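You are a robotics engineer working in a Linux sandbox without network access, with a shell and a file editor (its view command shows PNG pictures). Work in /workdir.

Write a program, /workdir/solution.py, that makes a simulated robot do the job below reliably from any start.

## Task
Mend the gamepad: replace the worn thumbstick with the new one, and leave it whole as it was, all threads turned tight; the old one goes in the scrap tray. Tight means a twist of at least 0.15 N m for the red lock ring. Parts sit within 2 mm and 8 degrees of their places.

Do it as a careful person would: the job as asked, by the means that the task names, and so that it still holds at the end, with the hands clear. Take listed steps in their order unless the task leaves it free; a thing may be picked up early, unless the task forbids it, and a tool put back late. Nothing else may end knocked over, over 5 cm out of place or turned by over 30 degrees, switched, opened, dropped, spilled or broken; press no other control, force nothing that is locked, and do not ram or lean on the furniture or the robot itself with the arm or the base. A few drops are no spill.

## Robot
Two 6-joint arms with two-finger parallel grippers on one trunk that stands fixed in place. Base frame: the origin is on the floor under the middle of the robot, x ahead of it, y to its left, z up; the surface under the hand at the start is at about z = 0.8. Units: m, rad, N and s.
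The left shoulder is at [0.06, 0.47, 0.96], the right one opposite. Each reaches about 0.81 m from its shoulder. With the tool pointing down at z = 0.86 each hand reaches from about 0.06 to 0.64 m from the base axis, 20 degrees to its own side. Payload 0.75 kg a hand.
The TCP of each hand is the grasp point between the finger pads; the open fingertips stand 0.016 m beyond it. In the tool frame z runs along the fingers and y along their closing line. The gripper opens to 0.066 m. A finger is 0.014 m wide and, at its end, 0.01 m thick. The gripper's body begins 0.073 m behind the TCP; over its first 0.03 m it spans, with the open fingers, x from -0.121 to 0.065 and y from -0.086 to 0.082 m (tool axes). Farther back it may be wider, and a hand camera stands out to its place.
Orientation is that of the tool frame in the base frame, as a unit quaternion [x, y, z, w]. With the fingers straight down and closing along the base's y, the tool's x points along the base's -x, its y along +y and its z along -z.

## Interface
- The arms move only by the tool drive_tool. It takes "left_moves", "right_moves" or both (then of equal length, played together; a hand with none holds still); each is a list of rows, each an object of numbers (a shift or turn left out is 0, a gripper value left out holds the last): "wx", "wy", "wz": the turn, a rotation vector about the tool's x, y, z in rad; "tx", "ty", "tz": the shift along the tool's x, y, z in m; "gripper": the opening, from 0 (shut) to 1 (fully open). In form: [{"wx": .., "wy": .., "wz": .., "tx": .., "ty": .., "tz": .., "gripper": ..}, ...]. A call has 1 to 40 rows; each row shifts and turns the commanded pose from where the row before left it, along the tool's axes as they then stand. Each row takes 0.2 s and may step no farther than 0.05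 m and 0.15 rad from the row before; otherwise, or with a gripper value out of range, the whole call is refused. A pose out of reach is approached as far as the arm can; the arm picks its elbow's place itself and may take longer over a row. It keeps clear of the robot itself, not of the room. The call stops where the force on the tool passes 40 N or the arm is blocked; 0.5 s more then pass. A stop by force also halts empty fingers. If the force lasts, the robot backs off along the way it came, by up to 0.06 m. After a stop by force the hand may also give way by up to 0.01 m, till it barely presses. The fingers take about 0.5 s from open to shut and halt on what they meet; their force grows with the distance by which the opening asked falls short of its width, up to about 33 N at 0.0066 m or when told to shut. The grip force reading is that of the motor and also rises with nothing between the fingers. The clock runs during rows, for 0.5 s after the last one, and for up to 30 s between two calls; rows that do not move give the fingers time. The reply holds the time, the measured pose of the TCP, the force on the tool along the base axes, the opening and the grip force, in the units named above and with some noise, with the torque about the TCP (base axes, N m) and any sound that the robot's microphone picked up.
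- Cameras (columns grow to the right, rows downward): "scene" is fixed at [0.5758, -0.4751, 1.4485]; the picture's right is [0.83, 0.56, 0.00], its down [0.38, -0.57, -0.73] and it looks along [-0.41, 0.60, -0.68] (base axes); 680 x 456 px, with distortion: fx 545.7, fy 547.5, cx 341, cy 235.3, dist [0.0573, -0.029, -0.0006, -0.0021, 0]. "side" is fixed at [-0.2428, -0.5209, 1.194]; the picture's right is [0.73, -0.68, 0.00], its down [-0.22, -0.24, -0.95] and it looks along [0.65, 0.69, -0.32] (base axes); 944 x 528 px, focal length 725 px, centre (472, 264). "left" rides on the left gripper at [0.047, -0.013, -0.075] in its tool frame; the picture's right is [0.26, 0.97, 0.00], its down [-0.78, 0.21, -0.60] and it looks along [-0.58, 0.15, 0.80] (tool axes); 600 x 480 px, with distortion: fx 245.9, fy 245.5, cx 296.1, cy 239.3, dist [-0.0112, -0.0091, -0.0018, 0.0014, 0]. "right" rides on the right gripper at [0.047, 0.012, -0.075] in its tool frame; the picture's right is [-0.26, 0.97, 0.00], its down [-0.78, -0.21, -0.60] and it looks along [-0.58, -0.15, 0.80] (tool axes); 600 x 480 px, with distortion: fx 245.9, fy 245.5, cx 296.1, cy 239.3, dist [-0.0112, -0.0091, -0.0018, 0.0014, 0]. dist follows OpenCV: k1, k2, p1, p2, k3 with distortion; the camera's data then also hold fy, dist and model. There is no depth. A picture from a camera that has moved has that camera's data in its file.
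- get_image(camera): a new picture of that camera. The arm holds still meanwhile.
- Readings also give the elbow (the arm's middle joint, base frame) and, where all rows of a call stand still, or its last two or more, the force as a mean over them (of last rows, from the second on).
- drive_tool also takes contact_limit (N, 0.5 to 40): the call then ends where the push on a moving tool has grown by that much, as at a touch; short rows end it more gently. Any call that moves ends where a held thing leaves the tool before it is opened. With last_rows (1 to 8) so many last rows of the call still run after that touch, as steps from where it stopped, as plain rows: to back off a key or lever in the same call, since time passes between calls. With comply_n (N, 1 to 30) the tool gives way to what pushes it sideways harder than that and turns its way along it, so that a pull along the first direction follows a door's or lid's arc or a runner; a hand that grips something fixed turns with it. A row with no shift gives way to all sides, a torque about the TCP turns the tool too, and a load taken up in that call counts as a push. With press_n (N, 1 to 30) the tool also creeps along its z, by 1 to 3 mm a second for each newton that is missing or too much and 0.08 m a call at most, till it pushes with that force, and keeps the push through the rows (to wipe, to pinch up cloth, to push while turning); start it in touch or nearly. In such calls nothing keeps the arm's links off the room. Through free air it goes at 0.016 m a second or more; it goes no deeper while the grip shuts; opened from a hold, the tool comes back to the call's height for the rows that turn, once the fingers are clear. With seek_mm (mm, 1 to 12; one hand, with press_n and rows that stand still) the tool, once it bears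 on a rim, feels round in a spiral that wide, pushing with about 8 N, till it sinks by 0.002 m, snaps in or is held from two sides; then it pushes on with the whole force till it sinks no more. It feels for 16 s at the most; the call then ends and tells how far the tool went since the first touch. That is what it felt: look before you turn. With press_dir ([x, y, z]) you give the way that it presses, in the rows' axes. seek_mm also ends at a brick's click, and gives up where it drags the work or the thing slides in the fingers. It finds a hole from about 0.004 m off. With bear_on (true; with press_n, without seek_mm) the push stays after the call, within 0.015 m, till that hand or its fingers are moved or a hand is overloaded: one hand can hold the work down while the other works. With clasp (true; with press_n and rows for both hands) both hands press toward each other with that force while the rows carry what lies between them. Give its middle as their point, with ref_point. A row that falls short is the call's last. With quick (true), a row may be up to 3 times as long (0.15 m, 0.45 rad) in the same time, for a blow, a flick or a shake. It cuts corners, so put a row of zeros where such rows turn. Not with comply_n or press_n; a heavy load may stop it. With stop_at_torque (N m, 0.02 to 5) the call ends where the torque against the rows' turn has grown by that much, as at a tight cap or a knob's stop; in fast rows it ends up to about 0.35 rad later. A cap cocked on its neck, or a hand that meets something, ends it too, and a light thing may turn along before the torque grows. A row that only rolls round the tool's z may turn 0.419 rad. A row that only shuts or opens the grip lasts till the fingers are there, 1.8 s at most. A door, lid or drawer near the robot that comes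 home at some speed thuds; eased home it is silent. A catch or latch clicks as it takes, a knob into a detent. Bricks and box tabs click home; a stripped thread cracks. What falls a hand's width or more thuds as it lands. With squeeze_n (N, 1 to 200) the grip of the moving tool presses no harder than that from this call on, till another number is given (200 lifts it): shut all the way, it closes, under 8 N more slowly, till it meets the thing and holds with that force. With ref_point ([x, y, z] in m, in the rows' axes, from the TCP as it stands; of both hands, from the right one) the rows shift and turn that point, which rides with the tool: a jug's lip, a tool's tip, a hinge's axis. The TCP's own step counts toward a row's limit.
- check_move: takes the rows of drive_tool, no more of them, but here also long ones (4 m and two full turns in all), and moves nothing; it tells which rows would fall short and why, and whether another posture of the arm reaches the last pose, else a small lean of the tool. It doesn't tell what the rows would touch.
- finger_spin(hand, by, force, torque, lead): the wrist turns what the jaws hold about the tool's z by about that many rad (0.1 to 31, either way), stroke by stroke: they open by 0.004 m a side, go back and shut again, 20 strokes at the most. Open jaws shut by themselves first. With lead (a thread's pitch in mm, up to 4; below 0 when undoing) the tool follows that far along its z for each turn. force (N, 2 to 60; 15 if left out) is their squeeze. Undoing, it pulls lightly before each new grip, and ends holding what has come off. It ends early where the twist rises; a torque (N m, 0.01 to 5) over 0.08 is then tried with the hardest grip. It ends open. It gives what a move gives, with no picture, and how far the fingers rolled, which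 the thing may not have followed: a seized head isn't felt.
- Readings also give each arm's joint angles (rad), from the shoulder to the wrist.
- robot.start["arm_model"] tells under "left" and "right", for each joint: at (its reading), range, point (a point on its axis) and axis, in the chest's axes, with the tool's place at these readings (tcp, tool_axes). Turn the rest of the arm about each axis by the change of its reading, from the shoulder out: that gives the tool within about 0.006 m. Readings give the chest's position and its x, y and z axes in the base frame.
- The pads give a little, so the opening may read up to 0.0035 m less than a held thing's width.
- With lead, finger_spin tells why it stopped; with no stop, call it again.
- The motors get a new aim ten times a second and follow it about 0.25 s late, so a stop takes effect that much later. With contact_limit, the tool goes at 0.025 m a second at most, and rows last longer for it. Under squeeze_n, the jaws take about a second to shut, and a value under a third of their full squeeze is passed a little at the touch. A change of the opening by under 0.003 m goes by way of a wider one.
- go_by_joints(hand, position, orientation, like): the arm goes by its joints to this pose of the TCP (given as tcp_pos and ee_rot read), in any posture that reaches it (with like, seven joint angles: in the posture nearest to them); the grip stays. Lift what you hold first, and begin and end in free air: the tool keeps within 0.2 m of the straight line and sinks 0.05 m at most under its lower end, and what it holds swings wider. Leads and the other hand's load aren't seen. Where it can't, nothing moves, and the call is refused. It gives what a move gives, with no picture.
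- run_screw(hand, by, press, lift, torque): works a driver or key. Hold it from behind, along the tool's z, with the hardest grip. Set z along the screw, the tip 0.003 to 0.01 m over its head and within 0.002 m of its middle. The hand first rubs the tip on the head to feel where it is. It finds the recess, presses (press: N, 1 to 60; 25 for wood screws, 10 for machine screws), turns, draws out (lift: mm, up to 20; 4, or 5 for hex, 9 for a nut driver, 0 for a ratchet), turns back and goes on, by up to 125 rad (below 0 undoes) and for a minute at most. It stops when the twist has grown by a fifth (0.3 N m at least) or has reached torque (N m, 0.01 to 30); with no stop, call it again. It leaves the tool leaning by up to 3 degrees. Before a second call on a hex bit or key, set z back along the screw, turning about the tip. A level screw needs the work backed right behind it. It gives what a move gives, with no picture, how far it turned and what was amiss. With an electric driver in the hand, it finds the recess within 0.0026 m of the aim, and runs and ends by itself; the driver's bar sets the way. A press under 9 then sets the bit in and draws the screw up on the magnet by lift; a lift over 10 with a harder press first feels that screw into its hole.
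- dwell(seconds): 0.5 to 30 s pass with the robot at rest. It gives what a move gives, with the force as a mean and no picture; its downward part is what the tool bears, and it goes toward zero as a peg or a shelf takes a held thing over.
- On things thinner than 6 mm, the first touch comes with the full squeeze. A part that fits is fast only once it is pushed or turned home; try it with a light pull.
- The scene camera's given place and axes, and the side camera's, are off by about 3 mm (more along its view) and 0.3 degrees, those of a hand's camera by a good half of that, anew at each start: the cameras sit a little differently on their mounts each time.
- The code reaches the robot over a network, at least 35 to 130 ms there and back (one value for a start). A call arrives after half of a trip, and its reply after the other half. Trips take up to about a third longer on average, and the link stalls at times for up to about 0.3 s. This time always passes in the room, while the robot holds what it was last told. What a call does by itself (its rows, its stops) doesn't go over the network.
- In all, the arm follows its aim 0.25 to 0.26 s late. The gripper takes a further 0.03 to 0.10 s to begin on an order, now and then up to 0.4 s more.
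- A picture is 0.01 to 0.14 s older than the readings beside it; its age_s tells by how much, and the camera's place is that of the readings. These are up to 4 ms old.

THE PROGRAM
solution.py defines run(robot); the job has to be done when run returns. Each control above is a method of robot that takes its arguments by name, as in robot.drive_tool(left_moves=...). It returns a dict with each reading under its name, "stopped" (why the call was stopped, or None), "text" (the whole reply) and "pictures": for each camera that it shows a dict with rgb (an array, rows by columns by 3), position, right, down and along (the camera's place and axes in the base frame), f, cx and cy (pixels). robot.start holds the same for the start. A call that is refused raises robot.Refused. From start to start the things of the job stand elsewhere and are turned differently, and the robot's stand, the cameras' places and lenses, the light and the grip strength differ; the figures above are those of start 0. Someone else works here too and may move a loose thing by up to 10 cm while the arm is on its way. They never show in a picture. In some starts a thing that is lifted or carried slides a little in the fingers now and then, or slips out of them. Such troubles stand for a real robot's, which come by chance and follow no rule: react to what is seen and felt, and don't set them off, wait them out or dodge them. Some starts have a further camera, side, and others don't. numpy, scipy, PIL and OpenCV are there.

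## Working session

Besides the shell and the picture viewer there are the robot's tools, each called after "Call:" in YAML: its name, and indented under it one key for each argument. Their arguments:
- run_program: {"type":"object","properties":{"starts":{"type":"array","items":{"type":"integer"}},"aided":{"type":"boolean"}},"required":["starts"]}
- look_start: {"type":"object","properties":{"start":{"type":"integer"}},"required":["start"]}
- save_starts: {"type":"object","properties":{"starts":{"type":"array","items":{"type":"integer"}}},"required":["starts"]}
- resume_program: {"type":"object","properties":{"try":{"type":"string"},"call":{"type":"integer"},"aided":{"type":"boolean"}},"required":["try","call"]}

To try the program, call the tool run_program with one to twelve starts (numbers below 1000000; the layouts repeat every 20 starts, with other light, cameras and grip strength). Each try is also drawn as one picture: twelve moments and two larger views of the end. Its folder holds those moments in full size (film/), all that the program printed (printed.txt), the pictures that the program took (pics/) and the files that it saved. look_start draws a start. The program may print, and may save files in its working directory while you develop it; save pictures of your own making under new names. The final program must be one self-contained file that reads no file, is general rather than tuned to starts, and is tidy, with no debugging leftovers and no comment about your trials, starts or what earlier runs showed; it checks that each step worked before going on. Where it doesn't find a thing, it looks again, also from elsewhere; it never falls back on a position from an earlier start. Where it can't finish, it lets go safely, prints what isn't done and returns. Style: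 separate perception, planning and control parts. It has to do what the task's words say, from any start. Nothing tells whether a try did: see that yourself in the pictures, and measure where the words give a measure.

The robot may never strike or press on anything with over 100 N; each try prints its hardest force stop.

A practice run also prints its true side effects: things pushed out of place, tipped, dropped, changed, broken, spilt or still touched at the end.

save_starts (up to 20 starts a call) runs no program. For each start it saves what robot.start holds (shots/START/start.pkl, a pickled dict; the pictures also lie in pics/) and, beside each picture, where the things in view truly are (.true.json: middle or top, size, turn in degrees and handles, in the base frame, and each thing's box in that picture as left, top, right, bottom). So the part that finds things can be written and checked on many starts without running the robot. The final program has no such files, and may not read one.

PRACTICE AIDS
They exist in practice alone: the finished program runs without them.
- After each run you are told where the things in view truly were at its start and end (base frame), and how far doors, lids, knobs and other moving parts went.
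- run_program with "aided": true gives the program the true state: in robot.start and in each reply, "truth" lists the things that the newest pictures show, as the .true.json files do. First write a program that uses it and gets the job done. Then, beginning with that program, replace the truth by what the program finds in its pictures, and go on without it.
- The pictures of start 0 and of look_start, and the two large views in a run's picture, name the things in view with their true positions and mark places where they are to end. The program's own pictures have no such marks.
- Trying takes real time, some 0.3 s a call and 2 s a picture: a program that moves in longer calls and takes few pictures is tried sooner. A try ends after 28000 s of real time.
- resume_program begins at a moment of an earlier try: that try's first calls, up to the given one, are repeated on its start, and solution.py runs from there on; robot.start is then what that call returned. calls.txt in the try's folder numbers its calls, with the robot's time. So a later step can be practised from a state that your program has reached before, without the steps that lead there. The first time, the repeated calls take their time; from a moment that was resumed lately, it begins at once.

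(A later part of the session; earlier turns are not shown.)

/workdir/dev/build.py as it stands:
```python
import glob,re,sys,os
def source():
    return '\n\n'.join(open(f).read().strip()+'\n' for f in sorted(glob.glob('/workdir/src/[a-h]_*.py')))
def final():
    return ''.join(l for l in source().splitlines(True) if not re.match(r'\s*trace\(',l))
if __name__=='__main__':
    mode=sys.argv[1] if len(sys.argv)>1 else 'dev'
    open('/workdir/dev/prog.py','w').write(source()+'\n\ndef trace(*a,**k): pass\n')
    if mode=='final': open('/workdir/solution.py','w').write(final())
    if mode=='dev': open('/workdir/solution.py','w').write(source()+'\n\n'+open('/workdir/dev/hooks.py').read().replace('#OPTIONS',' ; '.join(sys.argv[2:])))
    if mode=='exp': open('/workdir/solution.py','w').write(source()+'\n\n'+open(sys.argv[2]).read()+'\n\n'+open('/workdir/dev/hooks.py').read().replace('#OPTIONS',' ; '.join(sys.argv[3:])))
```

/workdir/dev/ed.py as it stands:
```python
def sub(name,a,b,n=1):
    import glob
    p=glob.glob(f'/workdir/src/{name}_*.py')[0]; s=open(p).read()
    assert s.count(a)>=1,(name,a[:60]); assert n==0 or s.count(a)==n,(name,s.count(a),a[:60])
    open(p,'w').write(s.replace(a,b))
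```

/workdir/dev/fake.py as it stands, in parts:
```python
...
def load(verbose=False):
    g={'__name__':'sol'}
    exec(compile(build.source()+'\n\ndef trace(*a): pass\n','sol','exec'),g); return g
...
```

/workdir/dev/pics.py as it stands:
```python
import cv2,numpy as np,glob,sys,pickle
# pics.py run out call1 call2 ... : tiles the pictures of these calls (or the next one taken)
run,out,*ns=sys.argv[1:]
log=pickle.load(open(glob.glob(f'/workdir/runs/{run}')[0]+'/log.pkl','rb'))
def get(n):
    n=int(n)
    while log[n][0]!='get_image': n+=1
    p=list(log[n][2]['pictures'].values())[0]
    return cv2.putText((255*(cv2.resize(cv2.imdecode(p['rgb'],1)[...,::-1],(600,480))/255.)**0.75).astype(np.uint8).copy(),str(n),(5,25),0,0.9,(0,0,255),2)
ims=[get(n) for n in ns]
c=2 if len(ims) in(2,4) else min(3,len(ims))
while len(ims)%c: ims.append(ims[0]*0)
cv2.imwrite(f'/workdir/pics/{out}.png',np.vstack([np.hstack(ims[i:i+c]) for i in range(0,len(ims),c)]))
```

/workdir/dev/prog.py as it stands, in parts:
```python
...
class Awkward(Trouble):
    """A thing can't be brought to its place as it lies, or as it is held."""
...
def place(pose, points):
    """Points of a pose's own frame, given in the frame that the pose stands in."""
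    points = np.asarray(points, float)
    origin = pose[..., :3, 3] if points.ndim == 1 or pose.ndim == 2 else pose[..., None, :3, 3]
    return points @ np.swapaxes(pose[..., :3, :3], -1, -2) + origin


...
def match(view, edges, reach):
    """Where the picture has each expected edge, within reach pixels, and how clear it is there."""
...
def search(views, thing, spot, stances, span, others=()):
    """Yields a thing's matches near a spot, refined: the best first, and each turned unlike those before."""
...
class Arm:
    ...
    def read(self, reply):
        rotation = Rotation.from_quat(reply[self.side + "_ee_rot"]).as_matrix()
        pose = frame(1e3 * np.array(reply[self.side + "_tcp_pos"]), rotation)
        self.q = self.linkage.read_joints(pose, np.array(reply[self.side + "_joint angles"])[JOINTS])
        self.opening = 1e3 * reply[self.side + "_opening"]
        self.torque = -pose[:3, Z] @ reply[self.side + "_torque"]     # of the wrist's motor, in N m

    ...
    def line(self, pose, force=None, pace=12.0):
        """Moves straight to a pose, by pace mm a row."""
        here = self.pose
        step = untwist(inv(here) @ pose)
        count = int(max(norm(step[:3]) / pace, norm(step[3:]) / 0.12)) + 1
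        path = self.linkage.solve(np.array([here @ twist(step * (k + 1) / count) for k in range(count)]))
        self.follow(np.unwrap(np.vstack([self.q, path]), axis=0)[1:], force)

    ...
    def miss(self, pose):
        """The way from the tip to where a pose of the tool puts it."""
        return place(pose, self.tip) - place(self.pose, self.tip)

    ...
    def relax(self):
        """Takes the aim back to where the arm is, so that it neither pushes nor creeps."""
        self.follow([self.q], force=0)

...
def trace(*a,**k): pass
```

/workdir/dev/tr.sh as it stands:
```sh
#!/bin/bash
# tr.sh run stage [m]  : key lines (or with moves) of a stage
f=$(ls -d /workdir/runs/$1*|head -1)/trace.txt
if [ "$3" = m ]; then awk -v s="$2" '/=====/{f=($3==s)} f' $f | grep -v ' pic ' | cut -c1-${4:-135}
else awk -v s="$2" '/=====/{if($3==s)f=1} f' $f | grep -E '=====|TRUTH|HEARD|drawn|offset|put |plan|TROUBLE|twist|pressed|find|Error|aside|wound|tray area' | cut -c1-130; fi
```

```bash
cd /workdir; dev/tr.sh 048_start277 remove_cover m | cut -c1-180 | sed -n 1,110p; grep " pad " runs/048_start277/trace.txt | head -8
```

```text
20 ===== remove_cover
20 plan cover left 2.93 51.68 [ 0.   0.  51.6] h-90.0 s180.0
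21    l [-81.2 403.2 252.6] h0 l1 err [-2.1  0.9  1.5]  F [-0.9 -0.2 -0.8] op66.1 
21 hold right [-25.  -72.   46.3] h-50.0 s125.0
22    r [-24.7 -72.5  76. ] h130 l55 err [ 0.2 -0.5 -0.2]  F [-0.7 -1.5 -1. ] op66.2 
23   fit gamepad 0.76 419 [ 0.3 -1.7 -2.1] h-0.7 s0.6 [ 0.3 -1.7 -2.1 -0.5  0.3 -0.7]
24    r [-23.6 -72.   76.5] h131 l55 err [0. 0. 0.] push0 F [-0.8  0.3 -1. ] op0.1 
25    r [-25.2 -73.1  49.7] h129 l54 err [ 0.1 -0.  -0.3]  F [ 2.  -0.6 -1.2] op0.1 
26    r [-25.9 -73.3  46.7] h129 l54 err [-0.6 -0.4 -0.5] push0 F [-2.6 -2.1  3.3] op0.1 
27    r [-25.9 -73.3  44.6] h129 l54 err [-0.5 -0.4  0.4] push0 F [-3.3 -4.2  5.2] op0.1 
28    r [-25.9 -73.3  44.7] h129 l54 err [0.  0.  0.1] push0 F [-1.2 -0.5  0. ] op0.1 
29    r [-26.  -73.3  44.5] h130 l54 err [1.9 4.6 7.9] push-4 F [2.4 3.5 9.6] op0.1 
30    r [-26.2 -74.   44.6] h130 l54 err [ 4.2  9.  16. ] push-8 F [-0.1  6.4 16.6] op0.1 
31    r [-26.3 -73.9  44.5] h131 l53 err [ 6.5 14.3 23.5] push-12 F [-0.3  6.4 22.8] op0.1 
32    r [-26.4 -73.9  44.5] h131 l53 err [ 6.4 14.3 23.7] push-12 F [-2.4  3.7 24.4] op0.1 
33    l [  0.7   0.  144. ] h89 l1 err [ 0.1  1.3 -0.5]  F [-5.8 11.  -2.6] op66.1 
34   fit gamepad 0.87 400 [-0.7 -0.6  0. ] h0.3 s0.3 [-1.   1.1  2.1  0.5 -0.6  1. ]
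35    l [-0.1 -0.7 71.7] h91 l0 err [ 0.9 -0.2 -1.9]  F [ 0.8 -1.6 -0.7] op66.1 
36   fit gamepad 0.89 399 [-0.7 -0.4  0.1] h0.4 s0.5 [ 0.   0.2  0.1  0.3 -0.1  0.1]
37    l [-0.   1.2 64. ] h91 l1 err [1.  1.8 0.3]  F [-1.4  4.4 -0.4] op66.1 
38    l [-0.4 -0.4 63.9] h90 l1 err [ 0.6  0.2 -0. ]  F [ 0.3 -2.   0. ] op66.1 
39    l [ 0.6 -2.1 63.4] h90 l1 err [ 1.6 -1.5  1.9] push0 F [ 0.7 -0.8  2.5] op66.1 
40    l [-1.1  1.4 57. ] h90 l1 err [ 0.2  1.5 -2.5] push-1 F [ 2.1 -2.3  2.1] op66.1 
41    l [-1.1  0.6 52.8] h90 l1 err [-0.1  1.3 -1.7] push0 F [-4.8  9.9  1.4] op66.1 
42    l [-0.6 -0.5 50.5] h90 l1 err [ 0.4  0.2 -1.2] push0 F [-2.   2.6  1.7] op66.1 
43    l [-0.9 -0.2 50.8] h90 l1 err [-0.3  0.3  0.3] push0 F [-0.7  2.6  1. ] op66.1 
44    l [-0.6 -1.  50.8] h90 l1 err [0. 0. 0.] push0 F [-0.4 -0.2  0.5] op51.1 
44 TRUTH cover [ 0. -1. 37.] 0.00 0
45 HEARD pop
45    l [-0.3 -1.9 55.5] h90 l1 err [ 0.  -0.5 -3.7] push1 F [ 4.2 -8.  -3.3] op51.1 
46   fit cover 0.63 338 [-0.2 -1.5 36.4] h0.2 s0.3 [ 0.  -0.1  0.4 -0.2  0.2 -0.2]
46   fit gamepad 0.79 382 [-0.7 -0.5  0.2] h0.3 s0.4 [ 0.  -0.2  0.1 -0.   0.1 -0.1]
46 drawn 5.09 pad lifted 0.07
47    l [-0.7 -2.5 58.9] h90 l1 err [ -2.4   2.9 -13.5] push10 F [ 1.3 -3.7 -7.3] op51.1 
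48   fit cover 0.71 331 [-0.6 -2.  39.8] h0.3 s0.2 [ 0.   0.   0.  -0.1 -0.1  0. ]
48   fit gamepad 0.83 376 [-1.4  0.7 -2. ] h0.1 s0.6 [-0.7  1.2 -2.2  0.4  0.2 -0.2]
48 drawn 10.72 pad lifted -2.17
49    l [-1.6 -0.3 61.2] h90 l1 err [-0.1  0.   2.3]  F [-4.9  8.   0.8] op51.1 
50    l [-1.  -1.4 60.2] h90 l1 err [ 0.5 -1.   1.3]  F [-3.4  4.4  0.4] op51.1 
51    l [-1.3 -0.1 57.9] h90 l1 err [ 0.2  0.3 -1. ]  F [-0.7  1.7  0. ] op51.1 
52    l [-1.3  0.1 58.7] h90 l1 err [ 0.2  0.6 -1.7] push0 F [ 0.5 -2.  -1.1] op51.1 
53    l [-1.2  0.  58.8] h90 l1 err [ 0.3  0.5 -2.3] push0 F [ 1.2 -1.2 -1.7] op51.1 
54    l [-1.4 -0.4 59.2] h90 l1 err [-0.1  0.5 -3.6] push1 F [ 1.1 -1.2 -3.8] op51.1 
55    l [-0.2 -2.2 63.6] h90 l1 err [ 0.9 -0.8 -0.9] push2 F [-1.6  3.4 -4.3] op51.1 
56    l [-1.2 -0.1 63.7] h90 l2 err [ 0.3  0.5 -2.5] push0 F [ 3.2 -5.7 -2.1] op51.1 
57    l [-1.2 -0.3 63.8] h90 l2 err [ 0.1  0.7 -3.8] push1 F [ 2.  -1.2 -2.8] op51.1 
58    l [-0.4 -2.5 68.1] h90 l1 err [ 0.7 -1.1 -1. ] push2 F [-0.2  1.1 -3.2] op51.1 
59    l [ 0.2 -3.3 68. ] h90 l1 err [ 0.5 -0.8 -0.1] push0 F [ 2.4 -4.7 -0.3] op51.1 
60   fit cover 0.76 325 [ 0.3 -2.7 49. ] h0.3 s0.4 [ 0.  -0.   0.  -0.  -0.1  0. ]
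60   fit gamepad 0.89 315 [-0.2 -0.7  0.3] h0.2 s0.5 [ 1.2 -1.4  2.3 -0.5 -0.3  0. ]
60 drawn 17.63 pad lifted 0.11
61    l [-1.1 -1.7 68. ] h90 l1 err [-0.5 -0.1 -0.1]  F [-2.2  3.9  0.1] op51.1 
62    l [-1.  -1.4 67.8] h90 l1 err [-0.4  0.  -2.6] push0 F [  6.9 -12.5   0.2] op51.1 
63    l [-0.8 -1.6 68.2] h90 l1 err [-0.4  0.2 -3.5] push1 F [ 2.  -4.5 -3. ] op51.1 
64    l [ 0.  -3.6 71.7] h90 l1 err [ 0.2 -1.3 -1.6] push2 F [-1.3  3.8 -4.2] op51.1 
65    l [ 0.4 -3.8 72. ] h90 l1 err [ 0.3 -0.3  0.2] push0 F [-3.5  5.9  0. ] op51.1 
66   fit cover 0.80 328 [ 0.4 -3.3 52.8] h0.1 s0.5 [-0.   0.  -0.1  0.1  0.4 -0.1]
66   fit gamepad 0.87 306 [-0.1 -0.8  0.2] h0.2 s0.5 [ 0.1 -0.1 -0.1  0.   0.  -0. ]
66 drawn 21.54 pad lifted 0.01
67    r [-23.2 -83.7  57.8] h132 l53 err [ 0.7 -0.7 -2.1]  F [ 2.4  2.1 -3.6] op0.1 
68    r [ -12.6 -121.4   97.7] h132 l53 err [ 0.2  0.7 -0.4]  F [ 4.3  0.9 -2.9] op0.1 
69    r [ -77.4 -396.5  255.5] h0 l1 err [-0.8  0.2  4.4]  F [0.6 0.6 2.3] op0.1 
70   fit cover 0.77 328 [ 0.5 -3.4 53. ] h0.2 s0.5 [ 0.   0.   0.  -0.1  0.  -0. ]
71    l [114.7  83.7  70.9] h90 l0 err [-5.2 -5.8  4.7]  F [-4.5  2.4  5.3] op51.1 
72   fit cover 0.67 436 [114.7  84.9  52. ] h-0.6 s5.9 [-0.1  0.8  0.3  6.3  0.8 -0. ]
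73    l [121.1  78.6  62.5] h89 l9 err [  1.  -11.7  31. ]  F [-6.3  5.1 25.1] op51.8 
74    l [121.7  78.4  62.6] h90 l9 err [  1.6 -12.   31.1]  F [-10.3   8.5  25.2] op51.8 
75    l [122.2  78.3  62.4] h89 l9 err [  2.1 -12.1  30.9]  F [-9.5  7.6 23. ] op51.8 
76    l [122.9  78.2  62.2] h90 l9 err [  2.8 -12.2  30.6]  F [-2.6  1.1 27.3] op51.8 
77    l [123.3  78.3  62.3] h90 l9 err [  3.2 -12.1  30.7]  F [-8.   6.9 25.2] op51.8 
78    l [123.6  77.9  62.4] h90 l9 err [  3.5 -12.4  30.8]  F [-3.2  1.5 24.5] op51.8 
79    l [123.8  78.2  62.3] h90 l10 err [  3.7 -12.2  30.8]  F [-6.   4.1 24.9] op51.8 
80   fit cover 0.70 481 [123.6  77.8  49.1] h1.3 s8.7 [-1.   1.1  5.7  8.5  9.3  0.8]
80 aside [2.  6.9 0. ] -39.14
81    l [124.7  79.7  66.6] h87 l22 err [0. 0. 0.] push0 F [ 2.3 -0.3  5.3] op51.8 stopped in row 9 (left hand): the force on the tool 
81 TROUBLE stopped in row 9 (left hand): the force on the tool passed its limit at 42 N (the readings are from after the stop); the com
82    l [124.8  79.7  66.9] h87 l22 err [0.1 0.  0.3] push0 F [0.4 0.8 5.4] op51.8 
83   fit cover 0.84 480 [126.8  77.2  54.1] h0.4 s4.5 [-0.   0.   0.  -0.1  0.4 -0. ]
84 in step left [-0.1 -0.6  0.1 -0.   0.  -0. ] [-3.2 -8.8 -2.3 -9.4  0.9  5.9]
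85    l [121.8  93.6  67.5] h88 l18 err [ 3.3  2.  -2.1]  F [ 5.6 -5.7  3.7] op51.7 
86   fit cover 0.77 480 [123.4  91.9  54.4] h0.4 s0.7 [ 0.  -0.1 -0.1  0.2 -0.3  0. ]
87    l [127.8  86.3  66.3] h88 l22 err [ 8.9 -5.  31. ]  F [-7.5  7.6 23.7] op51.7 
88    l [127.9  86.4  66.2] h88 l22 err [ 9.  -4.9 30.9]  F [-8.1  8.3 26.5] op51.7 
89    l [128.   86.4  66.2] h88 l22 err [ 9.1 -5.  30.9]  F [-7.4  9.5 25.8] op51.7 
90    l [128.1  86.3  66.2] h88 l21 err [ 9.2 -5.  30.9]  F [-4.7  6.3 26.4] op51.7 
91    l [128.2  86.3  66.2] h88 l22 err [ 9.3 -5.1 30.9]  F [-6.4  6.8 25.3] op51.7 
92    l [128.2  86.3  66.3] h88 l22 err [ 9.3 -5.1 31. ]  F [-6.6  7.6 24.9] op51.7 
93    l [128.3  86.2  66.2] h88 l22 err [ 9.4 -5.2 30.9]  F [-6.6  8.  25.9] op51.7 
94   fit cover 0.81 480 [130.4  83.9  53.4] h1.1 s4.0 [-0.   0.   0.  -0.2 -0.1 -0. ]
94 aside [-5.7  1.7  0. ] -33.82
95    l [128.3  86.1  66.3] h88 l22 err [ 9.4 -5.2 31. ]  F [-6.   7.5 25.4] op51.7 
96    l [128.4  85.9  65.8] h88 l21 err [ 9.4 -5.4 30.5]  F [-6.   8.4 28.6] op51.7 
97    l [128.3  85.7  65.9] h87 l21 err [ 9.4 -5.6 30.6]  F [-6.   8.3 25.2] op51.7 
98    l [128.5  85.5  65.8] h87 l21 err [ 9.5 -5.8 30.5]  F [-0.7  3.8 29.4] op51.7 
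99    l [128.4  85.5  65.8] h87 l21 err [ 9.5 -5.8 30.6]  F [-4.3  5.3 28. ] op51.7 
100    l [128.5  85.6  65.8] h87 l21 err [ 9.6 -5.7 30.6]  F [-3.6  5.1 27.4] op51.7 
101    l [128.4  85.6  65.9] h88 l21 err [ 9.5 -5.7 30.6]  F [-5.5  6.5 25. ] op51.7 
102   fit cover 0.80 480 [130.5  83.3  53. ] h0.7 s3.7 [ 0. -0. -0.  0. -0.  0.]
102 aside [-5.8  2.3  0. ] -33.50
103    l [128.5  85.6  65.7] h88 l21 err [ 9.6 -5.7 30.4]  F [-4.   5.  26.1] op51.7 
104    l [128.5  85.6  65.8] h88 l21 err [ 9.6 -5.7 30.5]  F [ 0.4  2.8 29.2] op51.7 
105    l [128.5  85.5  65.8] h88 l21 err [ 9.6 -5.8 30.5]  F [-4.6  6.  25.4] op51.7 
106    l [128.8  85.2  66.1] h87 l21 err [ 9.9 -6.1 30.8]  F [-3.4  5.3 23.3] op51.7 
107    l [128.8  85.5  66. ] h88 l21 err [ 9.9 -5.8 30.7]  F [ 0.1  1.2 25.7] op51.7 
108    l [128.8  85.6  66.1] h88 l21 err [ 9.9 -5.7 30.8]  F [ 2.7 -0.2 26.2] op51.7 
109    l [128.6  85.7  66.1] h88 l21 err [ 9.7 -5.6 30.8]  F [-3.9  5.  23.1] op51.7 
110   fit cover 0.79 480 [130.7  83.5  53.2] h0.9 s3.6 [-0. -0. -0.  0.  0.  0.]
110 aside [-6.   2.1  0. ] -33.69
111    l [128.6  85.6  66.1] h88 l21 err [ 9.7 -5.7 30.8]  F [-2.   3.9 23.7] op51.7 
112    l [128.6  85.7  66.1] h88 l22 err [ 9.7 -5.6 30.8]  F [-1.7  2.5 24.3] op51.7 
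5 right pad 0.88 [ -8.9   2.7   7.6  46.7  47.1 -42.9]
7 right pad 0.89 [-0.6  0.5 -0.  -0.8  6.1  0.9]
9 right pad 0.92 [ 1.3 -2.7 -2.8 -1.4 -5.8 -5. ]
11 right pad 0.93 [ 2.6  2.   4.  10.2 -4.4 -1.6]
14 left pad 0.88 [-8.8  4.5 -1.2 15.9 24.1  6.9]
16 left pad 0.89 [-1.1 -0.6 -1.6  2.1 -1.  -2.4]
18 left pad 0.85 [ 1.  -1.1  1.3 -0.7 -3.1  0. ]
20 left pad 0.86 [-0.8  0.9 -0.3 -0.2 -8.2  0.9]
```

```bash
cd /workdir; python dev/pics.py 048_start277 b1 66 70 72 80; python - <<'E'
import pickle,numpy as np
L=pickle.load(open('/workdir/runs/048_start277/log.pkl','rb'))
for n in (66,69,70,71,72):
    nm,kw,r=L[n]
    print(n,nm,r.get('heard'),[ (t['name'],np.round(np.array(t['centre'])*1e3-[313,-5,800]),t['yaw'],t['tilt']) for t in r.get('truth') or [] if t['name'] in ('white gamepad','black oval cover','worn thumbstick')])
print(np.round([[1e3*x['tx'],1e3*x['ty'],1e3*x['tz']] for x in L[71][1]['left_moves']],1))
E
```

```text
66 get_image None [('black oval cover', array([ 1., -3., 58.]), -90.0, 1), ('worn thumbstick', array([ 0., 25., 36.]), -90.0, 1), ('white gamepad', array([ 4., -1., 26.]), -90.0, 0)]
69 drive_tool None [('black oval cover', array([ 1., -4., 58.]), -90.0, 1), ('worn thumbstick', array([ 0., 25., 36.]), -90.0, 1), ('white gamepad', array([ 4., -1., 26.]), -90.0, 0)]
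70 get_image None [('black oval cover', array([ 1., -4., 58.]), -90.0, 1), ('worn thumbstick', array([ 0., 25., 36.]), -90.0, 1), ('white gamepad', array([ 4., -1., 26.]), -90.0, 0)]
71 drive_tool None [('black oval cover', array([115.,  84.,  56.]), -91.0, 6), ('worn thumbstick', array([99., 89., 39.]), -170.0, 11), ('white gamepad', array([72., 81., 34.]), -171.0, 10)]
72 get_image None [('black oval cover', array([115.,  84.,  56.]), -91.0, 6), ('worn thumbstick', array([99., 89., 39.]), -170.0, 11), ('white gamepad', array([72., 81., 34.]), -171.0, 10)]
[[ -3.2  -5.2  -8.1]
 [ -6.2 -11.7  -4.2]
 [-10.4 -17.4  -2.9]
 [-13.9 -20.6  -1. ]
 [-16.  -21.    1. ]
 [-16.2 -18.8   2.8]
 [-15.2 -13.5  14. ]
 [ -9.8  -8.8   6.3]
 [ -3.8  -2.6   5.7]
 [ -0.    0.    0. ]
 [  3.4  -1.   -8.6]]
```

View /workdir/pics/b1.png

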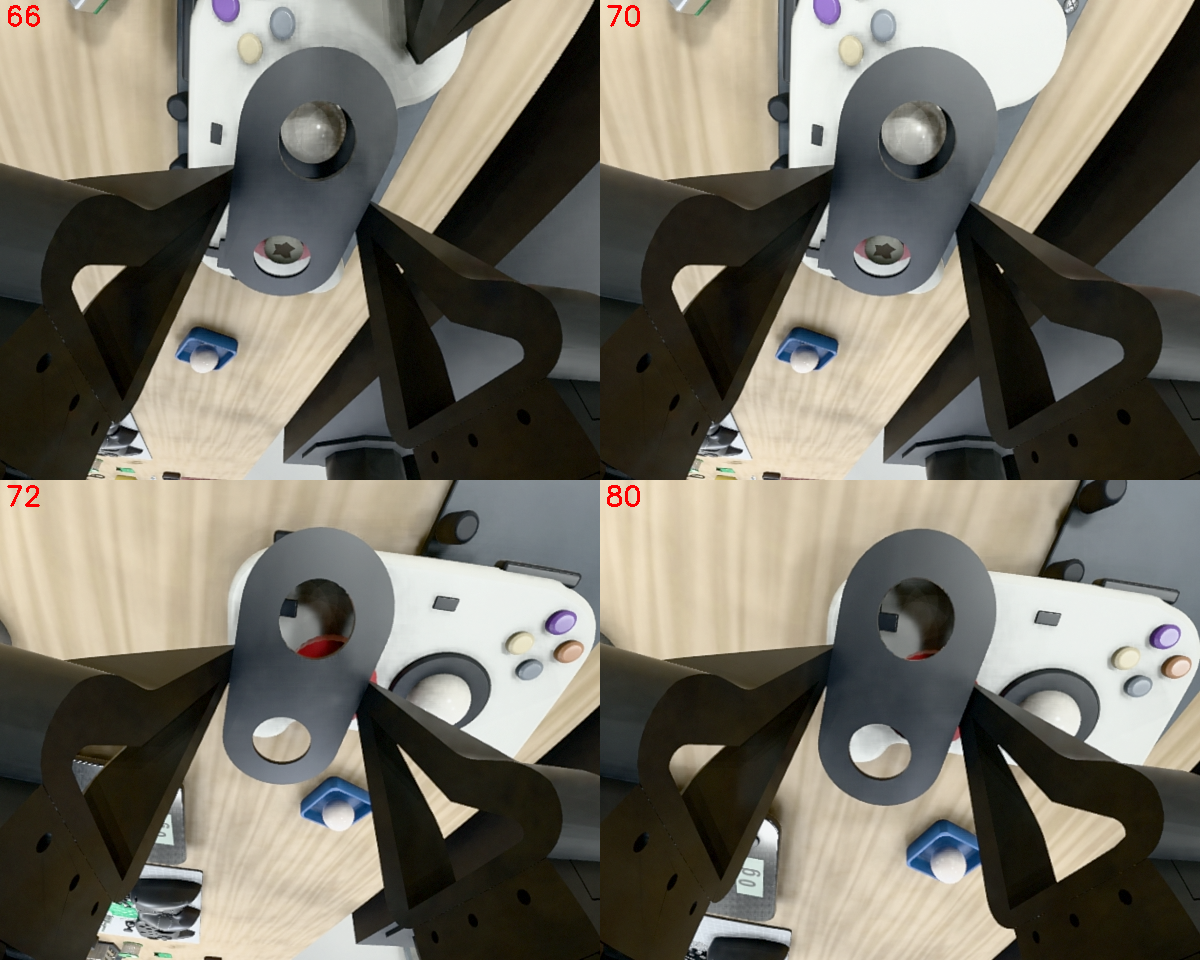

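```bash
cd /workdir; python - <<'E'
import glob,re,numpy as np
E=[]
for f in sorted(glob.glob('runs/04[2-8]_start*/trace.txt')):
    if '048_start277' in f: continue
    for l in open(f):
        m=re.match(r'(\d+) +([lr]) \[.*?\] h\S+ l\S+ err \[(.*?)\]  F \[(.*?)\]',l)
        if m: E.append((round(float(np.linalg.norm(np.array(m.group(3).split(),float))),1),f.split('/')[1],m.group(1),m.group(3),m.group(4)))
E.sort(reverse=True); print(len(E))
for e in E[:14]: print(e)
print(np.percentile([e[0] for e in E],[50,90,99,99.9]))
# height of the cover when the travel after the pull began
for f in sorted(glob.glob('runs/04[4-8]_start*/trace.txt')):
    t=open(f).read(); s=t[t.index('===== remove_cover'):]; 
    if '===== remove_ring' in s: s=s[:s.index('===== remove_ring')]
    if 'drawn' not in s: continue
    s=s[s.rindex('drawn'):]; m=re.search(r'fit cover \S+ \d+ \[(.*?)\]',s)
    if m: print(m.group(1).split()[2],end=' ')
E
```

```text
11311
(245.9, '048_start272', '22', ' 151.9 -129.2  143.8', '-1.5 -1.1  2.9')
(127.4, '042_start214', '38', ' 53.5 -71.8  90.6', '-2.1 -3.   1.2')
(117.4, '048_start272', '71', '114.  -27.8  -2.7', ' 2.5  0.5 -3.5')
(106.9, '042_start214', '99', '88.  60.7 -2.5', '5.4 2.8 1.9')
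(61.7, '042_start207', '441', '36.2 46.2 18.9', '5.4 3.3 2.6')
(61.0, '042_start207', '495', '35.8 46.  18.1', '4.9 2.8 1.9')
(60.7, '042_start207', '387', '36.  45.3 18.4', '4.  2.3 2.6')
(60.4, '042_start207', '414', '36.4 44.7 18. ', '4.2 3.7 1.5')
(60.4, '042_start207', '333', '35.7 45.  18.6', '4.2 3.1 1.9')
(60.0, '047_start267', '56', '34.1 45.8 18.4', '4.9 2.2 1.2')
(59.8, '042_start207', '360', '35.4 44.5 18.4', '3.9 2.8 2.1')
(59.1, '042_start207', '468', '34.6 44.5 17.6', '2.8 2.9 3.2')
(57.8, '042_start207', '306', '33.8 43.4 17.7', '3.7 1.1 3.1')
(13.4, '042_start209', '99', '11.1  4.2  6.2', ' 7.5 -8.3 -2.2')
[ 1.3    3.7    6.7   58.697]
57.9 55.8 54.7 57. 56.4 54.9 60.5 50.8 54.9 50. 53. 54.1 56. 55. 56.3 52.7 55.1 51.3 57. 54. 53.5 55.7 56.4 52.2 56.6 50.3 51.4 56.1 50.7 54.5 51.8 52.3 54. 56.8 64.4 54.6 55.3 58.1 52.4 50.1 59.6 57.3 63.6 56.7 55.3 54.6 53. 
```

```bash
cd /workdir/dev; python - <<'E'
from ed import sub
sub('b','''        self.middle = (self.points.min(0) + self.points.max(0)) / 2
''','''        self.bulk = np.vstack([self.points, self.points[::3] * (0.5, 0.5, 1)])      # its corners and some inner points
        self.middle = (self.points.min(0) + self.points.max(0)) / 2
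''')
sub('e','''place(self.held, self.thing.points) if self.thing''','''place(self.held, self.thing.bulk) if self.thing''')
sub('d','''place(poses, np.vstack([thing.points[::5], thing.points[::9] / 2]))''','''place(poses, thing.bulk[::5])''')
sub('e','''                self.line(pose, pace=pace)
            elif''','''                self.line(pose, pace=pace)
                if norm(self.miss(pose)) > 18:
                    self.relax()
                    raise Awkward(f"something blocks the {self.side} hand")
            elif''')
E
python build.py lib; python lint.py 120; cd ..; (OMP_NUM_THREADS=1 timeout 560 python dev/fake3.py 0 > /tmp/o0 2>&1 &  OMP_NUM_THREADS=1 timeout 560 python dev/fake3.py 1 >/tmp/o1 2>&1; wait); sort /tmp/o0 /tmp/o1 | cut -c1-250
```

```text
2102 lines; over 120: 0 over 130: 0
143 cover:l3.0/0 worn:l5.1/30 new:l0.3/18 lock:l0.0/0 cover:l0.1/0 13
144 cover:l2.8/0 worn:r2.4/30 new:l0.7/15 lock:l0.1/0 cover:l0.5/0 32
145 cover:l3.2/0 worn:r2.2/30 new:l0.3/14 lock:l0.1/0 cover:l0.1/0 40
147 cover:l2.1/0 worn:r2.8/45 new:l0.8/0 lock:l0.0/0 cover:l0.1/0 22
151 cover:l2.0/0 worn:r2.9/45 new:l1.3/45 lock:l0.1/0 cover:l0.1/0 26
154 cover:l2.0/0 worn:l4.4/30 new:l0.4/1 lock:l0.1/0 cover:l0.1/0 18
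155 cover:l2.1/0 worn:r2.3/30 new:l0.4/15 lock:l0.1/0 cover:l0.1/0 31
156 cover:l2.0/0 worn:l4.3/30 l gap -5 h 64 bad False in settle/line new:l2.6/19 [no hand can take the new thumbstick to its place] new:l1.5/35 lock:l0.1/0 cover:l0.1/0 30
159 cover:l2.6/0 worn:r2.3/30 new:r2.0/8 lock:l0.0/0 cover:l0.1/0 29
162 cover:l2.1/0 worn:r2.3/30 new:r5.4/31 [no hand can take the new thumbstick to its place] new:l2.0/35 lock:l0.1/0 cover:l0.1/0 41
169 cover:l2.1/0 worn:r2.8/45 new:l0.3/14 lock:l0.1/0 cover:l0.1/0 30
170 cover:l2.2/0 worn:r2.3/30 new:l0.6/1 lock:l0.1/0 cover:l0.1/0 28
200 cover:l2.0/0 worn:r2.7/45 new:l0.3/15 lock:l0.1/0 cover:l0.1/0 33
201 cover:l2.2/0 worn:r2.4/30 new:r0.8/30 lock:l0.0/0 cover:l0.1/0 29
202 cover:l2.1/0 worn:r2.3/30 new:r5.7/30 [no hand can take the new thumbstick to its place] new:l2.0/35 lock:l0.1/0 cover:l0.1/0 36
203 cover:l3.0/0 worn:l4.9/30 new:l0.3/17 lock:l0.0/0 cover:l0.1/0 15
204 cover:l2.7/0 worn:r2.4/30 new:l0.7/15 lock:l0.1/0 cover:l0.5/0 32
205 cover:l3.2/0 worn:r2.2/30 new:l0.3/13 lock:l0.1/0 cover:l0.1/0 41
206 cover:l4.1/0 worn:r2.3/30 new:r0.3/15 lock:l0.1/0 cover:l0.9/0 40
207 cover:l2.1/0 worn:r2.8/45 new:l0.3/15 lock:l0.0/0 cover:l0.1/0 22
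208 cover:l3.5/0 worn:r2.2/30 new:l0.3/15 lock:l0.1/0 cover:l0.1/0 39
209 cover:l2.1/0 worn:r2.8/45 new:l0.3/14 lock:l0.0/0 cover:l0.1/0 27
210 cover:l2.2/0 worn:r2.3/30 new:l0.3/15 lock:l0.1/0 cover:l0.1/0 30
211 cover:l2.0/0 worn:r3.0/45 new:l1.3/45 lock:l0.1/0 cover:l0.1/0 22
```

```bash
cd /workdir; cat dev/moved.py; cat > dev/audit.py <<'E'
"""moments in which a thing that should rest was lifted, tilted or pushed"""
import sys,glob,pickle,re,os,numpy as np
for f in sorted(sum((glob.glob(f'/workdir/runs/{a}*/log.pkl') for a in sys.argv[1:]),[])):
    L=pickle.load(open(f,'rb')); t=open(f.replace('log.pkl','trace.txt')).read()
    stages=[(int(n),s) for n,s in re.findall(r'(\d+) ===== (\w+)',t)]
    first,last,out={}, {}, []
    for n,(nm,kw,r) in enumerate(L):
        for x in r.get('truth') or []:
            if x['name'] not in ('white gamepad','scrap tray','repair card','spare part block','blue parts tray'): continue
            v=np.r_[np.array(x['centre'])*1e3,x['yaw'],x['tilt']]; k=x['name']
            first.setdefault(k,v); p=last.get(k,v); last[k]=v; d=v-p
            if (v[2]-first[k][2]>1.5 or v[4]>2.5) and (d[2]>0.5 or d[4]>0.5) or np.hypot(*d[:2])>4.2 or abs((d[3]+180)%360-180)>4.5:
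                out.append(f"{n}:{[s for m,s in stages if m<=n][-1][:12]}:{k.split()[-1]} dz{v[2]-first[k][2]:.0f} t{v[4]:.0f} xy{np.hypot(*d[:2]):.0f} r{(d[3]+180)%360-180:.0f}")
    if out: print(f.split('/')[-2],' | '.join(out[:7]),'...' if len(out)>7 else '')
E
python dev/audit.py 044 045 047 048
```

```text
import sys, pickle, glob, numpy as np
for f in sorted(glob.glob('/workdir/runs/0[34]*/log.pkl')):
    run=f.split('/')[-2]
    if int(run[:3])<int(sys.argv[1]): continue
    log=pickle.load(open(f,'rb'))
    last={}; prev=None
    for i,(n,kw,r) in enumerate(log):
        for th in r.get('truth') or []:
            nm=th['name']
            if 'centre' not in th or nm not in('new thumbstick','red lock ring','black oval cover','worn thumbstick'): continue
            p=np.array(th['centre'])*1000
            if nm in last and 'left_tcp_pos' in r:
                q,j,tilt=last[nm]
                ds=[(np.linalg.norm(np.array(r[s+'_tcp_pos'])*1e3-q),np.linalg.norm(np.array(prev[s+'_tcp_pos'])*1e3-q),np.linalg.norm(np.array(r[s+'_tcp_pos'])-prev[s+'_tcp_pos'])*1e3,r[s+'_opening']) for s in('left','right')]
                d=min(ds)
                if np.linalg.norm(p-q)>8 and q[2]<835 and min(x[1] for x in ds)>60:
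                    print(run,nm,'call',i,'since',j,q.round(),'->',p.round(),'d',round(np.linalg.norm((p-q)[:2])),'tilt',tilt,th['tilt'],'hand now/before',round(d[0]),round(d[1]))
            if 'left_tcp_pos' in r: last[nm]=(p,i,th['tilt'])
        if 'left_tcp_pos' in r: prev=r
044_start224 562:screw_ring_t:gamepad dz2 t1 xy2 r2 
044_start230 165:remove_ring:gamepad dz2 t2 xy0 r1 
045_start241 414:plug_in_new_:gamepad dz2 t1 xy0 r0 
045_start243 420:screw_ring_t:gamepad dz0 t0 xy2 r5 
047_start257 440:screw_ring_t:gamepad dz3 t1 xy1 r0 | 441:screw_ring_t:gamepad dz5 t2 xy0 r-1 | 443:screw_ring_t:gamepad dz8 t2 xy1 r-1 | 444:screw_ring_t:gamepad dz8 t3 xy1 r0 | 445:screw_ring_t:gamepad dz9 t3 xy0 r0 | 447:screw_ring_t:gamepad dz14 t3 xy0 r-2 | 449:screw_ring_t:gamepad dz18 t4 xy1 r-3 ...
047_start260 200:remove_ring:gamepad dz2 t2 xy0 r0 
047_start266 160:remove_ring:gamepad dz2 t0 xy0 r0 | 184:remove_ring:gamepad dz2 t1 xy1 r0 
048_start267 184:remove_ring:gamepad dz2 t1 xy1 r0 
048_start275 441:screw_ring_t:gamepad dz2 t2 xy0 r-1 | 449:screw_ring_t:gamepad dz5 t3 xy1 r0 | 450:screw_ring_t:gamepad dz7 t3 xy0 r-1 | 454:screw_ring_t:gamepad dz8 t2 xy0 r0 
048_start277 71:remove_cover:gamepad dz8 t10 xy107 r-81 | 73:remove_cover:gamepad dz7 t9 xy9 r0 | 85:remove_cover:gamepad dz7 t9 xy12 r1 | 87:remove_cover:gamepad dz6 t9 xy11 r0 | 118:remove_cover:gamepad dz7 t10 xy16 r0 | 120:remove_cover:gamepad dz6 t9 xy13 r0 | 124:remove_cover:gamepad dz7 t9 xy15 r1 ...
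```

```bash
cd /workdir; dev/tr.sh 048_start275 screw_ring_tight m | cut -c1-150 | awk '$1>=425 && $1<=470'; grep -c "PAD LIFTED" runs/048*/trace.txt
```

```text
425    l [-2.1 26.4 69.6] h-90 l6 err [-0.4 -0.2 -1.2]  F [ 1.3 -2.4 -1.7] op43.7 
426   fit lock ring 0.55 170 [-1.6 27.  53.2] h-58.8 s1.0 [-1.4  0.1  1.4  0.6  0.7  0.7]
426   fit gamepad 0.85 472 [-0.6  0.6  0.6] h0.6 s0.0 [ 0.   0.1  0.2 -0.   0.   0. ]
426 aside [ 1.1 -1.   0. ] -2.81
427    l [-2.  26.1 69.8] h-91 l6 err [-0.9  0.6  0.2]  F [-1.8  2.7 -1. ] op43.7 
428    l [-0.8 24.7 71.1] h-91 l6 err [ 0.2 -0.7  1.2]  F [-0.1  1.   0.4] op43.7 
429    l [-1.9 26.4 68.4] h-91 l5 err [-0.9  1.  -1.1]  F [-1.8  2.9 -1.3] op43.7 
430    l [-1.1 25.2 68.6] h-91 l6 err [-0.  -0.4  0.1]  F [ 0.9 -0.6 -0.3] op43.7 
431   fit lock ring 0.56 169 [-0.7 26.  52.3] h-58.3 s0.8 [-0.2  0.   0.1 -0.2 -0.1  1. ]
431   fit gamepad 0.86 470 [-0.4  0.5  0.5] h0.6 s0.1 [ 0.1 -0.  -0.1 -0.  -0.1  0. ]
431 aside [0.2 0.1 0. ] -2.02
431 TRUTH lock ring [ 0. 24. 55.] -54.00 3
432    l [-0.7 24.8 68.5] h-91 l6 err [ 0.7 -0.8  2.4] push0 F [-4.3  6.8  7.1] op43.7 
433    l [-0.8 25.  68.1] h-91 l6 err [ 0.8 -0.7  3.2] push-1 F [-2.1  3.5  8.6] op43.7 
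434    l [-1.1 25.8 67.8] h-91 l5 err [ 1.  -0.4  4.3] push-2 F [-2.6  2.7  8.9] op43.7 
435    l [-2.2 26.6 63. ] h-90 l5 err [ 0.7 -1.   0.8] push-3 F [0.  0.4 1.3] op43.8 
436    l [-2.5 26.9 62.4] h-90 l5 err [-0.3  0.3 -0.7] push0 F [-2.2  2.2 -0.6] op43.8 
437    l [-0.6 25.6 59.6] h-90 l5 err [ 0.3 -0.1 -0.3] push0 F [-2.9  3.8  2.3] op43.8 
438    l [ 0.2 24.9 56.5] h-90 l5 err [ 1.1 -0.7 -0.6] push0 F [-2.6  5.1  0. ] op43.8 
439    l [-1.1 27.  53.9] h-90 l4 err [-0.2  1.4 -1.5] push0 F [-3.6  4.9  1.3] op43.8 
440    l [-1.2 27.  53.8] h-90 l4 err [-0.  0. -0.] push0 F [ 0.1 -0.8 -0.9] op43.8 
441    l [-0.8 26.7 53.7] h-91 l6 err [-0.   1.4 -1.7]  F [0.9 0.1 0.2] op43.8 
442    l [-0.4 26.8 53.9] h-92 l6 err [ 0.4  1.4 -1.5]  F [ 0.2  0.5 -0.9] op43.8 
443    l [-0.3 26.7 53.9] h-92 l6 err [ 0.5  1.3 -1.5]  F [-1.3 -0.3 -0.4] op43.8 
444    l [-0.3 26.7 54. ] h-92 l6 err [ 0.5  1.3 -1.4]  F [ 0.   0.6 -2.5] op43.8 
445    l [-0.3 26.7 54.1] h-92 l6 err [ 0.5  1.3 -1.3]  F [ 0.6  0.  -3.7] op43.8 
446    l [-0.3 26.8 54.2] h-92 l6 err [ 0.5  1.4 -1.2]  F [-1.3  2.2 -3.8] op43.8 
447    l [-0.2 26.8 54.2] h-92 l6 err [ 0.6  1.4 -1.2]  F [ 0.9  0.3 -2.6] op43.8 
448   fit lock ring 0.61 141 [ 0.8 25.9 35.7] h-60.7 s2.9 [ 1.6 -0.4 -2.2  2.7  0.7 -1.3]
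448   fit gamepad 0.83 518 [1.7 0.4 2.2] h-1.1 s2.3 [ 2.1 -0.1  1.8  0.2 -2.2 -1.7]
448 aside [-0.3  0.9  0. ] 2.54
449    l [-0.7 26.7 56.9] h-92 l8 err [-1.1 -0.5 -2.5]  F [ 2.1 -2.2 -5.1] op43.8 
450    l [-0.8 26.4 59.4] h-92 l8 err [-1.  -0.8  0. ]  F [ 1.5 -1.6 -4.9] op43.8 
451    l [-0.7 26.4 59.4] h-92 l8 err [-1.  -0.9  0. ]  F [ 1.1 -3.5 -4.1] op43.8 
452    l [-0.7 26.1 59.5] h-92 l8 err [-0.9 -1.2  0. ]  F [ 1.6 -3.3 -3.3] op43.8 
453    l [-0.6 27.2 59.4] h-92 l8 err [-0.9 -0.  -0.1]  F [-2.5  2.8 -4. ] op43.8 
454    l [-0.5 27.  59.7] h-92 l8 err [-0.8 -0.3  0.3]  F [-0.3 -0.2 -3.2] op43.8 
455    l [-0.5 26.8 59.9] h-92 l8 err [-0.8 -0.5  0.2]  F [-0.7 -0.2 -3.6] op43.8 
456   fit lock ring 0.59 137 [ 0.5 25.4 41.4] h-60.6 s3.0 [-0.2  0.1 -0.   1.2  1.7  0.3]
456   fit gamepad 0.84 501 [ 1.4 -0.5  8.2] h-1.3 s2.5 [-0.  -0.9  6.  -0.5 -0.2 -0.2]
456 PAD LIFTED
456 TRUTH lock ring [ 1. 25. 46.] -55.00 2
457    l [-0.5 26.5 57.6] h-92 l8 err [ 0.4 -0.7  0.3] push0 F [-1.5  2.   0.8] op43.8 
458    l [-0.5 27.5 54.3] h-92 l8 err [ 0.4  0.5 -0.8] push0 F [-2.8  4.8  0.5] op43.8 
459    l [-0.4 27.6 54.2] h-92 l8 err [ 0.3 -0.2  1.4] push0 F [-3.2  4.   3.3] op43.8 
460    l [-0.4 27.7 54.2] h-92 l8 err [ 0.7 -0.7  2.3] push-1 F [-0.9  2.2  9.2] op43.8 
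461    l [-0.7 27.8 53.5] h-92 l8 err [ 0.8 -1.3  2.7] push-2 F [ 0.8 -0.1  8.7] op43.8 
462    l [-0.8 27.6 53.4] h-92 l8 err [-0.1 -0.2 -0. ] push0 F [ 0.2 -0.6 -2.7] op43.8 
463    l [-0.7 27.3 53.4] h-92 l8 err [ 0.8 -0.4  2.1] push0 F [-0.4  1.9  5.5] op43.8 
464    l [-0.7 27.3 53.4] h-92 l8 err [ 1.3 -1.   3.1] push-1 F [0.4 0.5 5.5] op43.8 
465    l [-1.3 27.7 53.2] h-91 l8 err [ 1.2 -1.2  3.9] push-2 F [1.2 0.9 6.6] op43.8 
466    l [-1.  27.7 52.9] h-91 l8 err [ 1.9 -1.7  4.7] push-3 F [ 2.4 -1.6  9.4] op43.8 
467    l [-0.7 27.6 52.9] h-91 l8 err [ 0.3 -0.1 -0.1] push0 F [ 2.3 -3.7 -1. ] op43.8 
468   fit lock ring 0.66 134 [ 0.  26.3 34.5] h-59.9 s2.0 [ 0.  -0.1  0.2 -1.1  0.  -0.3]
468   fit gamepad 0.83 506 [0.6 0.6 1.2] h-0.8 s1.4 [ 1.   0.   0.7 -0.1 -1.3 -1.4]
468 put lock ring height 1.99 [ 0.1  0.4 -2. ]
468 TRUTH lock ring [ 0. 26. 39.] -54.00 1
469    l [-0.7 27.4 53. ] h-91 l8 err [-0.  -0.2  0.1] push0 F [-0.1  0.5 -3.7] op43.8 
470    l [-0.7 27.2 53.2] h-91 l8 err [0. 0. 0.] push0 F [ 0.6 -1.1 -2.5] op56.8 
runs/048_start257/trace.txt:0
runs/048_start267/trace.txt:0
runs/048_start268/trace.txt:0
runs/048_start269/trace.txt:0
runs/048_start270/trace.txt:0
runs/048_start271/trace.txt:0
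runs/048_start272/trace.txt:0
runs/048_start273/trace.txt:0
runs/048_start274/trace.txt:0
runs/048_start275/trace.txt:1
runs/048_start276/trace.txt:0
runs/048_start277/trace.txt:0
```

```bash
cd /workdir; python - <<'E'
import glob,re,numpy as np
Zs=[]
for f in sorted(glob.glob('runs/04[2-8]_start*/trace.txt')):
    st=None
    for l in open(f):
        m=re.match(r'\d+ ===== (\w+)',l)
        if m: st=m.group(1)
        m=re.match(r'(\d+) aside \[(.*?)\] (\S+)',l)
        if m:
            z=float(m.group(3)); Zs.append(z)
            if z>-0.5: print(f.split('/')[1],st,l.strip())
print(len(Zs),np.percentile(Zs,[1,10,50,90,99]))
E
```

```text
042_start202 plug_in_new_stick 288 aside [0.3 0.5 0. ] -0.34
042_start209 remove_cover 82 aside [-0.5 -0.3  0. ] -0.20
042_start212 plug_in_new_stick 310 aside [-0.1 -0.2  0. ] 2.75
042_start213 scrap_worn_stick 286 aside [-4.6 -1.2  0. ] 0.26
042_start214 scrap_worn_stick 301 aside [-1.8  0.3  0. ] 3.68
042_start216 scrap_worn_stick 261 aside [-0.  -2.4  0. ] 0.25
042_start219 remove_cover 84 aside [ 1.7 -1.3  0. ] -0.39
044_start220 remove_cover 77 aside [-0. -0.  0.] -0.34
044_start222 remove_cover 75 aside [-0.8  0.9  0. ] 1.02
044_start222 scrap_worn_stick 269 aside [-0.4 -2.1  0. ] 1.23
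044_start223 scrap_worn_stick 244 aside [-0.9  2.8  0. ] 1.77
044_start224 scrap_worn_stick 299 aside [-2.   2.1  0. ] -0.12
044_start226 remove_cover 74 aside [0.5 0.3 0. ] -0.42
044_start227 screw_ring_tight 374 aside [ 0.1 -1.9  0. ] -0.42
044_start228 remove_cover 80 aside [ 1.1 -1.2  0. ] -0.43
044_start231 scrap_worn_stick 315 aside [-2.3  4.6  0. ] 1.51
045_start234 scrap_worn_stick 278 aside [ 0.4 -0.1  0. ] -0.00
045_start235 scrap_worn_stick 312 aside [ 3.5 -4.2  0. ] 5.76
045_start235 plug_in_new_stick 370 aside [1.5 1.5 0. ] -0.39
045_start236 scrap_worn_stick 260 aside [ 1.3 -0.9  0. ] 1.06
045_start236 screw_ring_tight 439 aside [-0.1 -0.8  0. ] 0.23
045_start238 press_cover_on 573 aside [-0.2 -0.3  0. ] -0.03
045_start239 scrap_worn_stick 272 aside [-0.1 -3.9  0. ] 7.64
045_start239 scrap_worn_stick 288 aside [-0.   0.8  0. ] 0.73
045_start241 plug_in_new_stick 405 aside [-0.2  5.9  0. ] 4.41
045_start242 plug_in_new_stick 325 aside [-0.8  0.6  0. ] -0.35
045_start243 scrap_worn_stick 267 aside [-0.4  3.1  0. ] 1.36
047_start257 screw_ring_tight 442 aside [-0.2  0.8  0. ] 2.39
047_start257 screw_ring_tight 446 aside [-0.2  0.9  0. ] 2.44
047_start257 screw_ring_tight 448 aside [-0.2  0.8  0. ] 2.43
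047_start257 screw_ring_tight 454 aside [-0.2  0.8  0. ] 2.47
047_start257 screw_ring_tight 460 aside [-0.1  0.8  0. ] 2.55
047_start259 scrap_worn_stick 263 aside [-2.  -0.6  0. ] -0.23
047_start260 scrap_worn_stick 291 aside [-2.4  2.6  0. ] 2.24
047_start260 scrap_worn_stick 294 aside [-0.3 -1.2  0. ] 0.91
047_start261 remove_cover 90 aside [-0.3  0.9  0. ] -0.26
047_start261 scrap_worn_stick 300 aside [-1.2  0.4  0. ] 2.39
047_start262 remove_cover 78 aside [-0.4  0.8  0. ] -0.44
047_start262 plug_in_new_stick 313 aside [-0.5 -0.4  0. ] 1.38
047_start263 scrap_worn_stick 318 aside [ 0.2 -1.4  0. ] 0.27
047_start265 press_cover_on 573 aside [ 0.2 -1.1  0. ] -0.34
047_start265 press_cover_on 590 aside [ 1.6 -3.2  0. ] -0.15
048_start257 plug_in_new_stick 320 aside [0.4 0.4 0. ] -0.43
048_start269 scrap_worn_stick 269 aside [-1.6 -3.7  0. ] 0.36
048_start269 scrap_worn_stick 271 aside [-0.1 -0.8  0. ] -0.03
048_start272 scrap_worn_stick 284 aside [-1.   0.3  0. ] -0.48
048_start273 screw_ring_tight 441 aside [ 0.2 -1.1  0. ] 0.49
048_start275 screw_ring_tight 448 aside [-0.3  0.9  0. ] 2.54
048_start276 plug_in_new_stick 375 aside [-3.5  0.4  0. ] 0.28
634 [-8.3973 -4.041  -2.605  -0.983   2.5169]
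```

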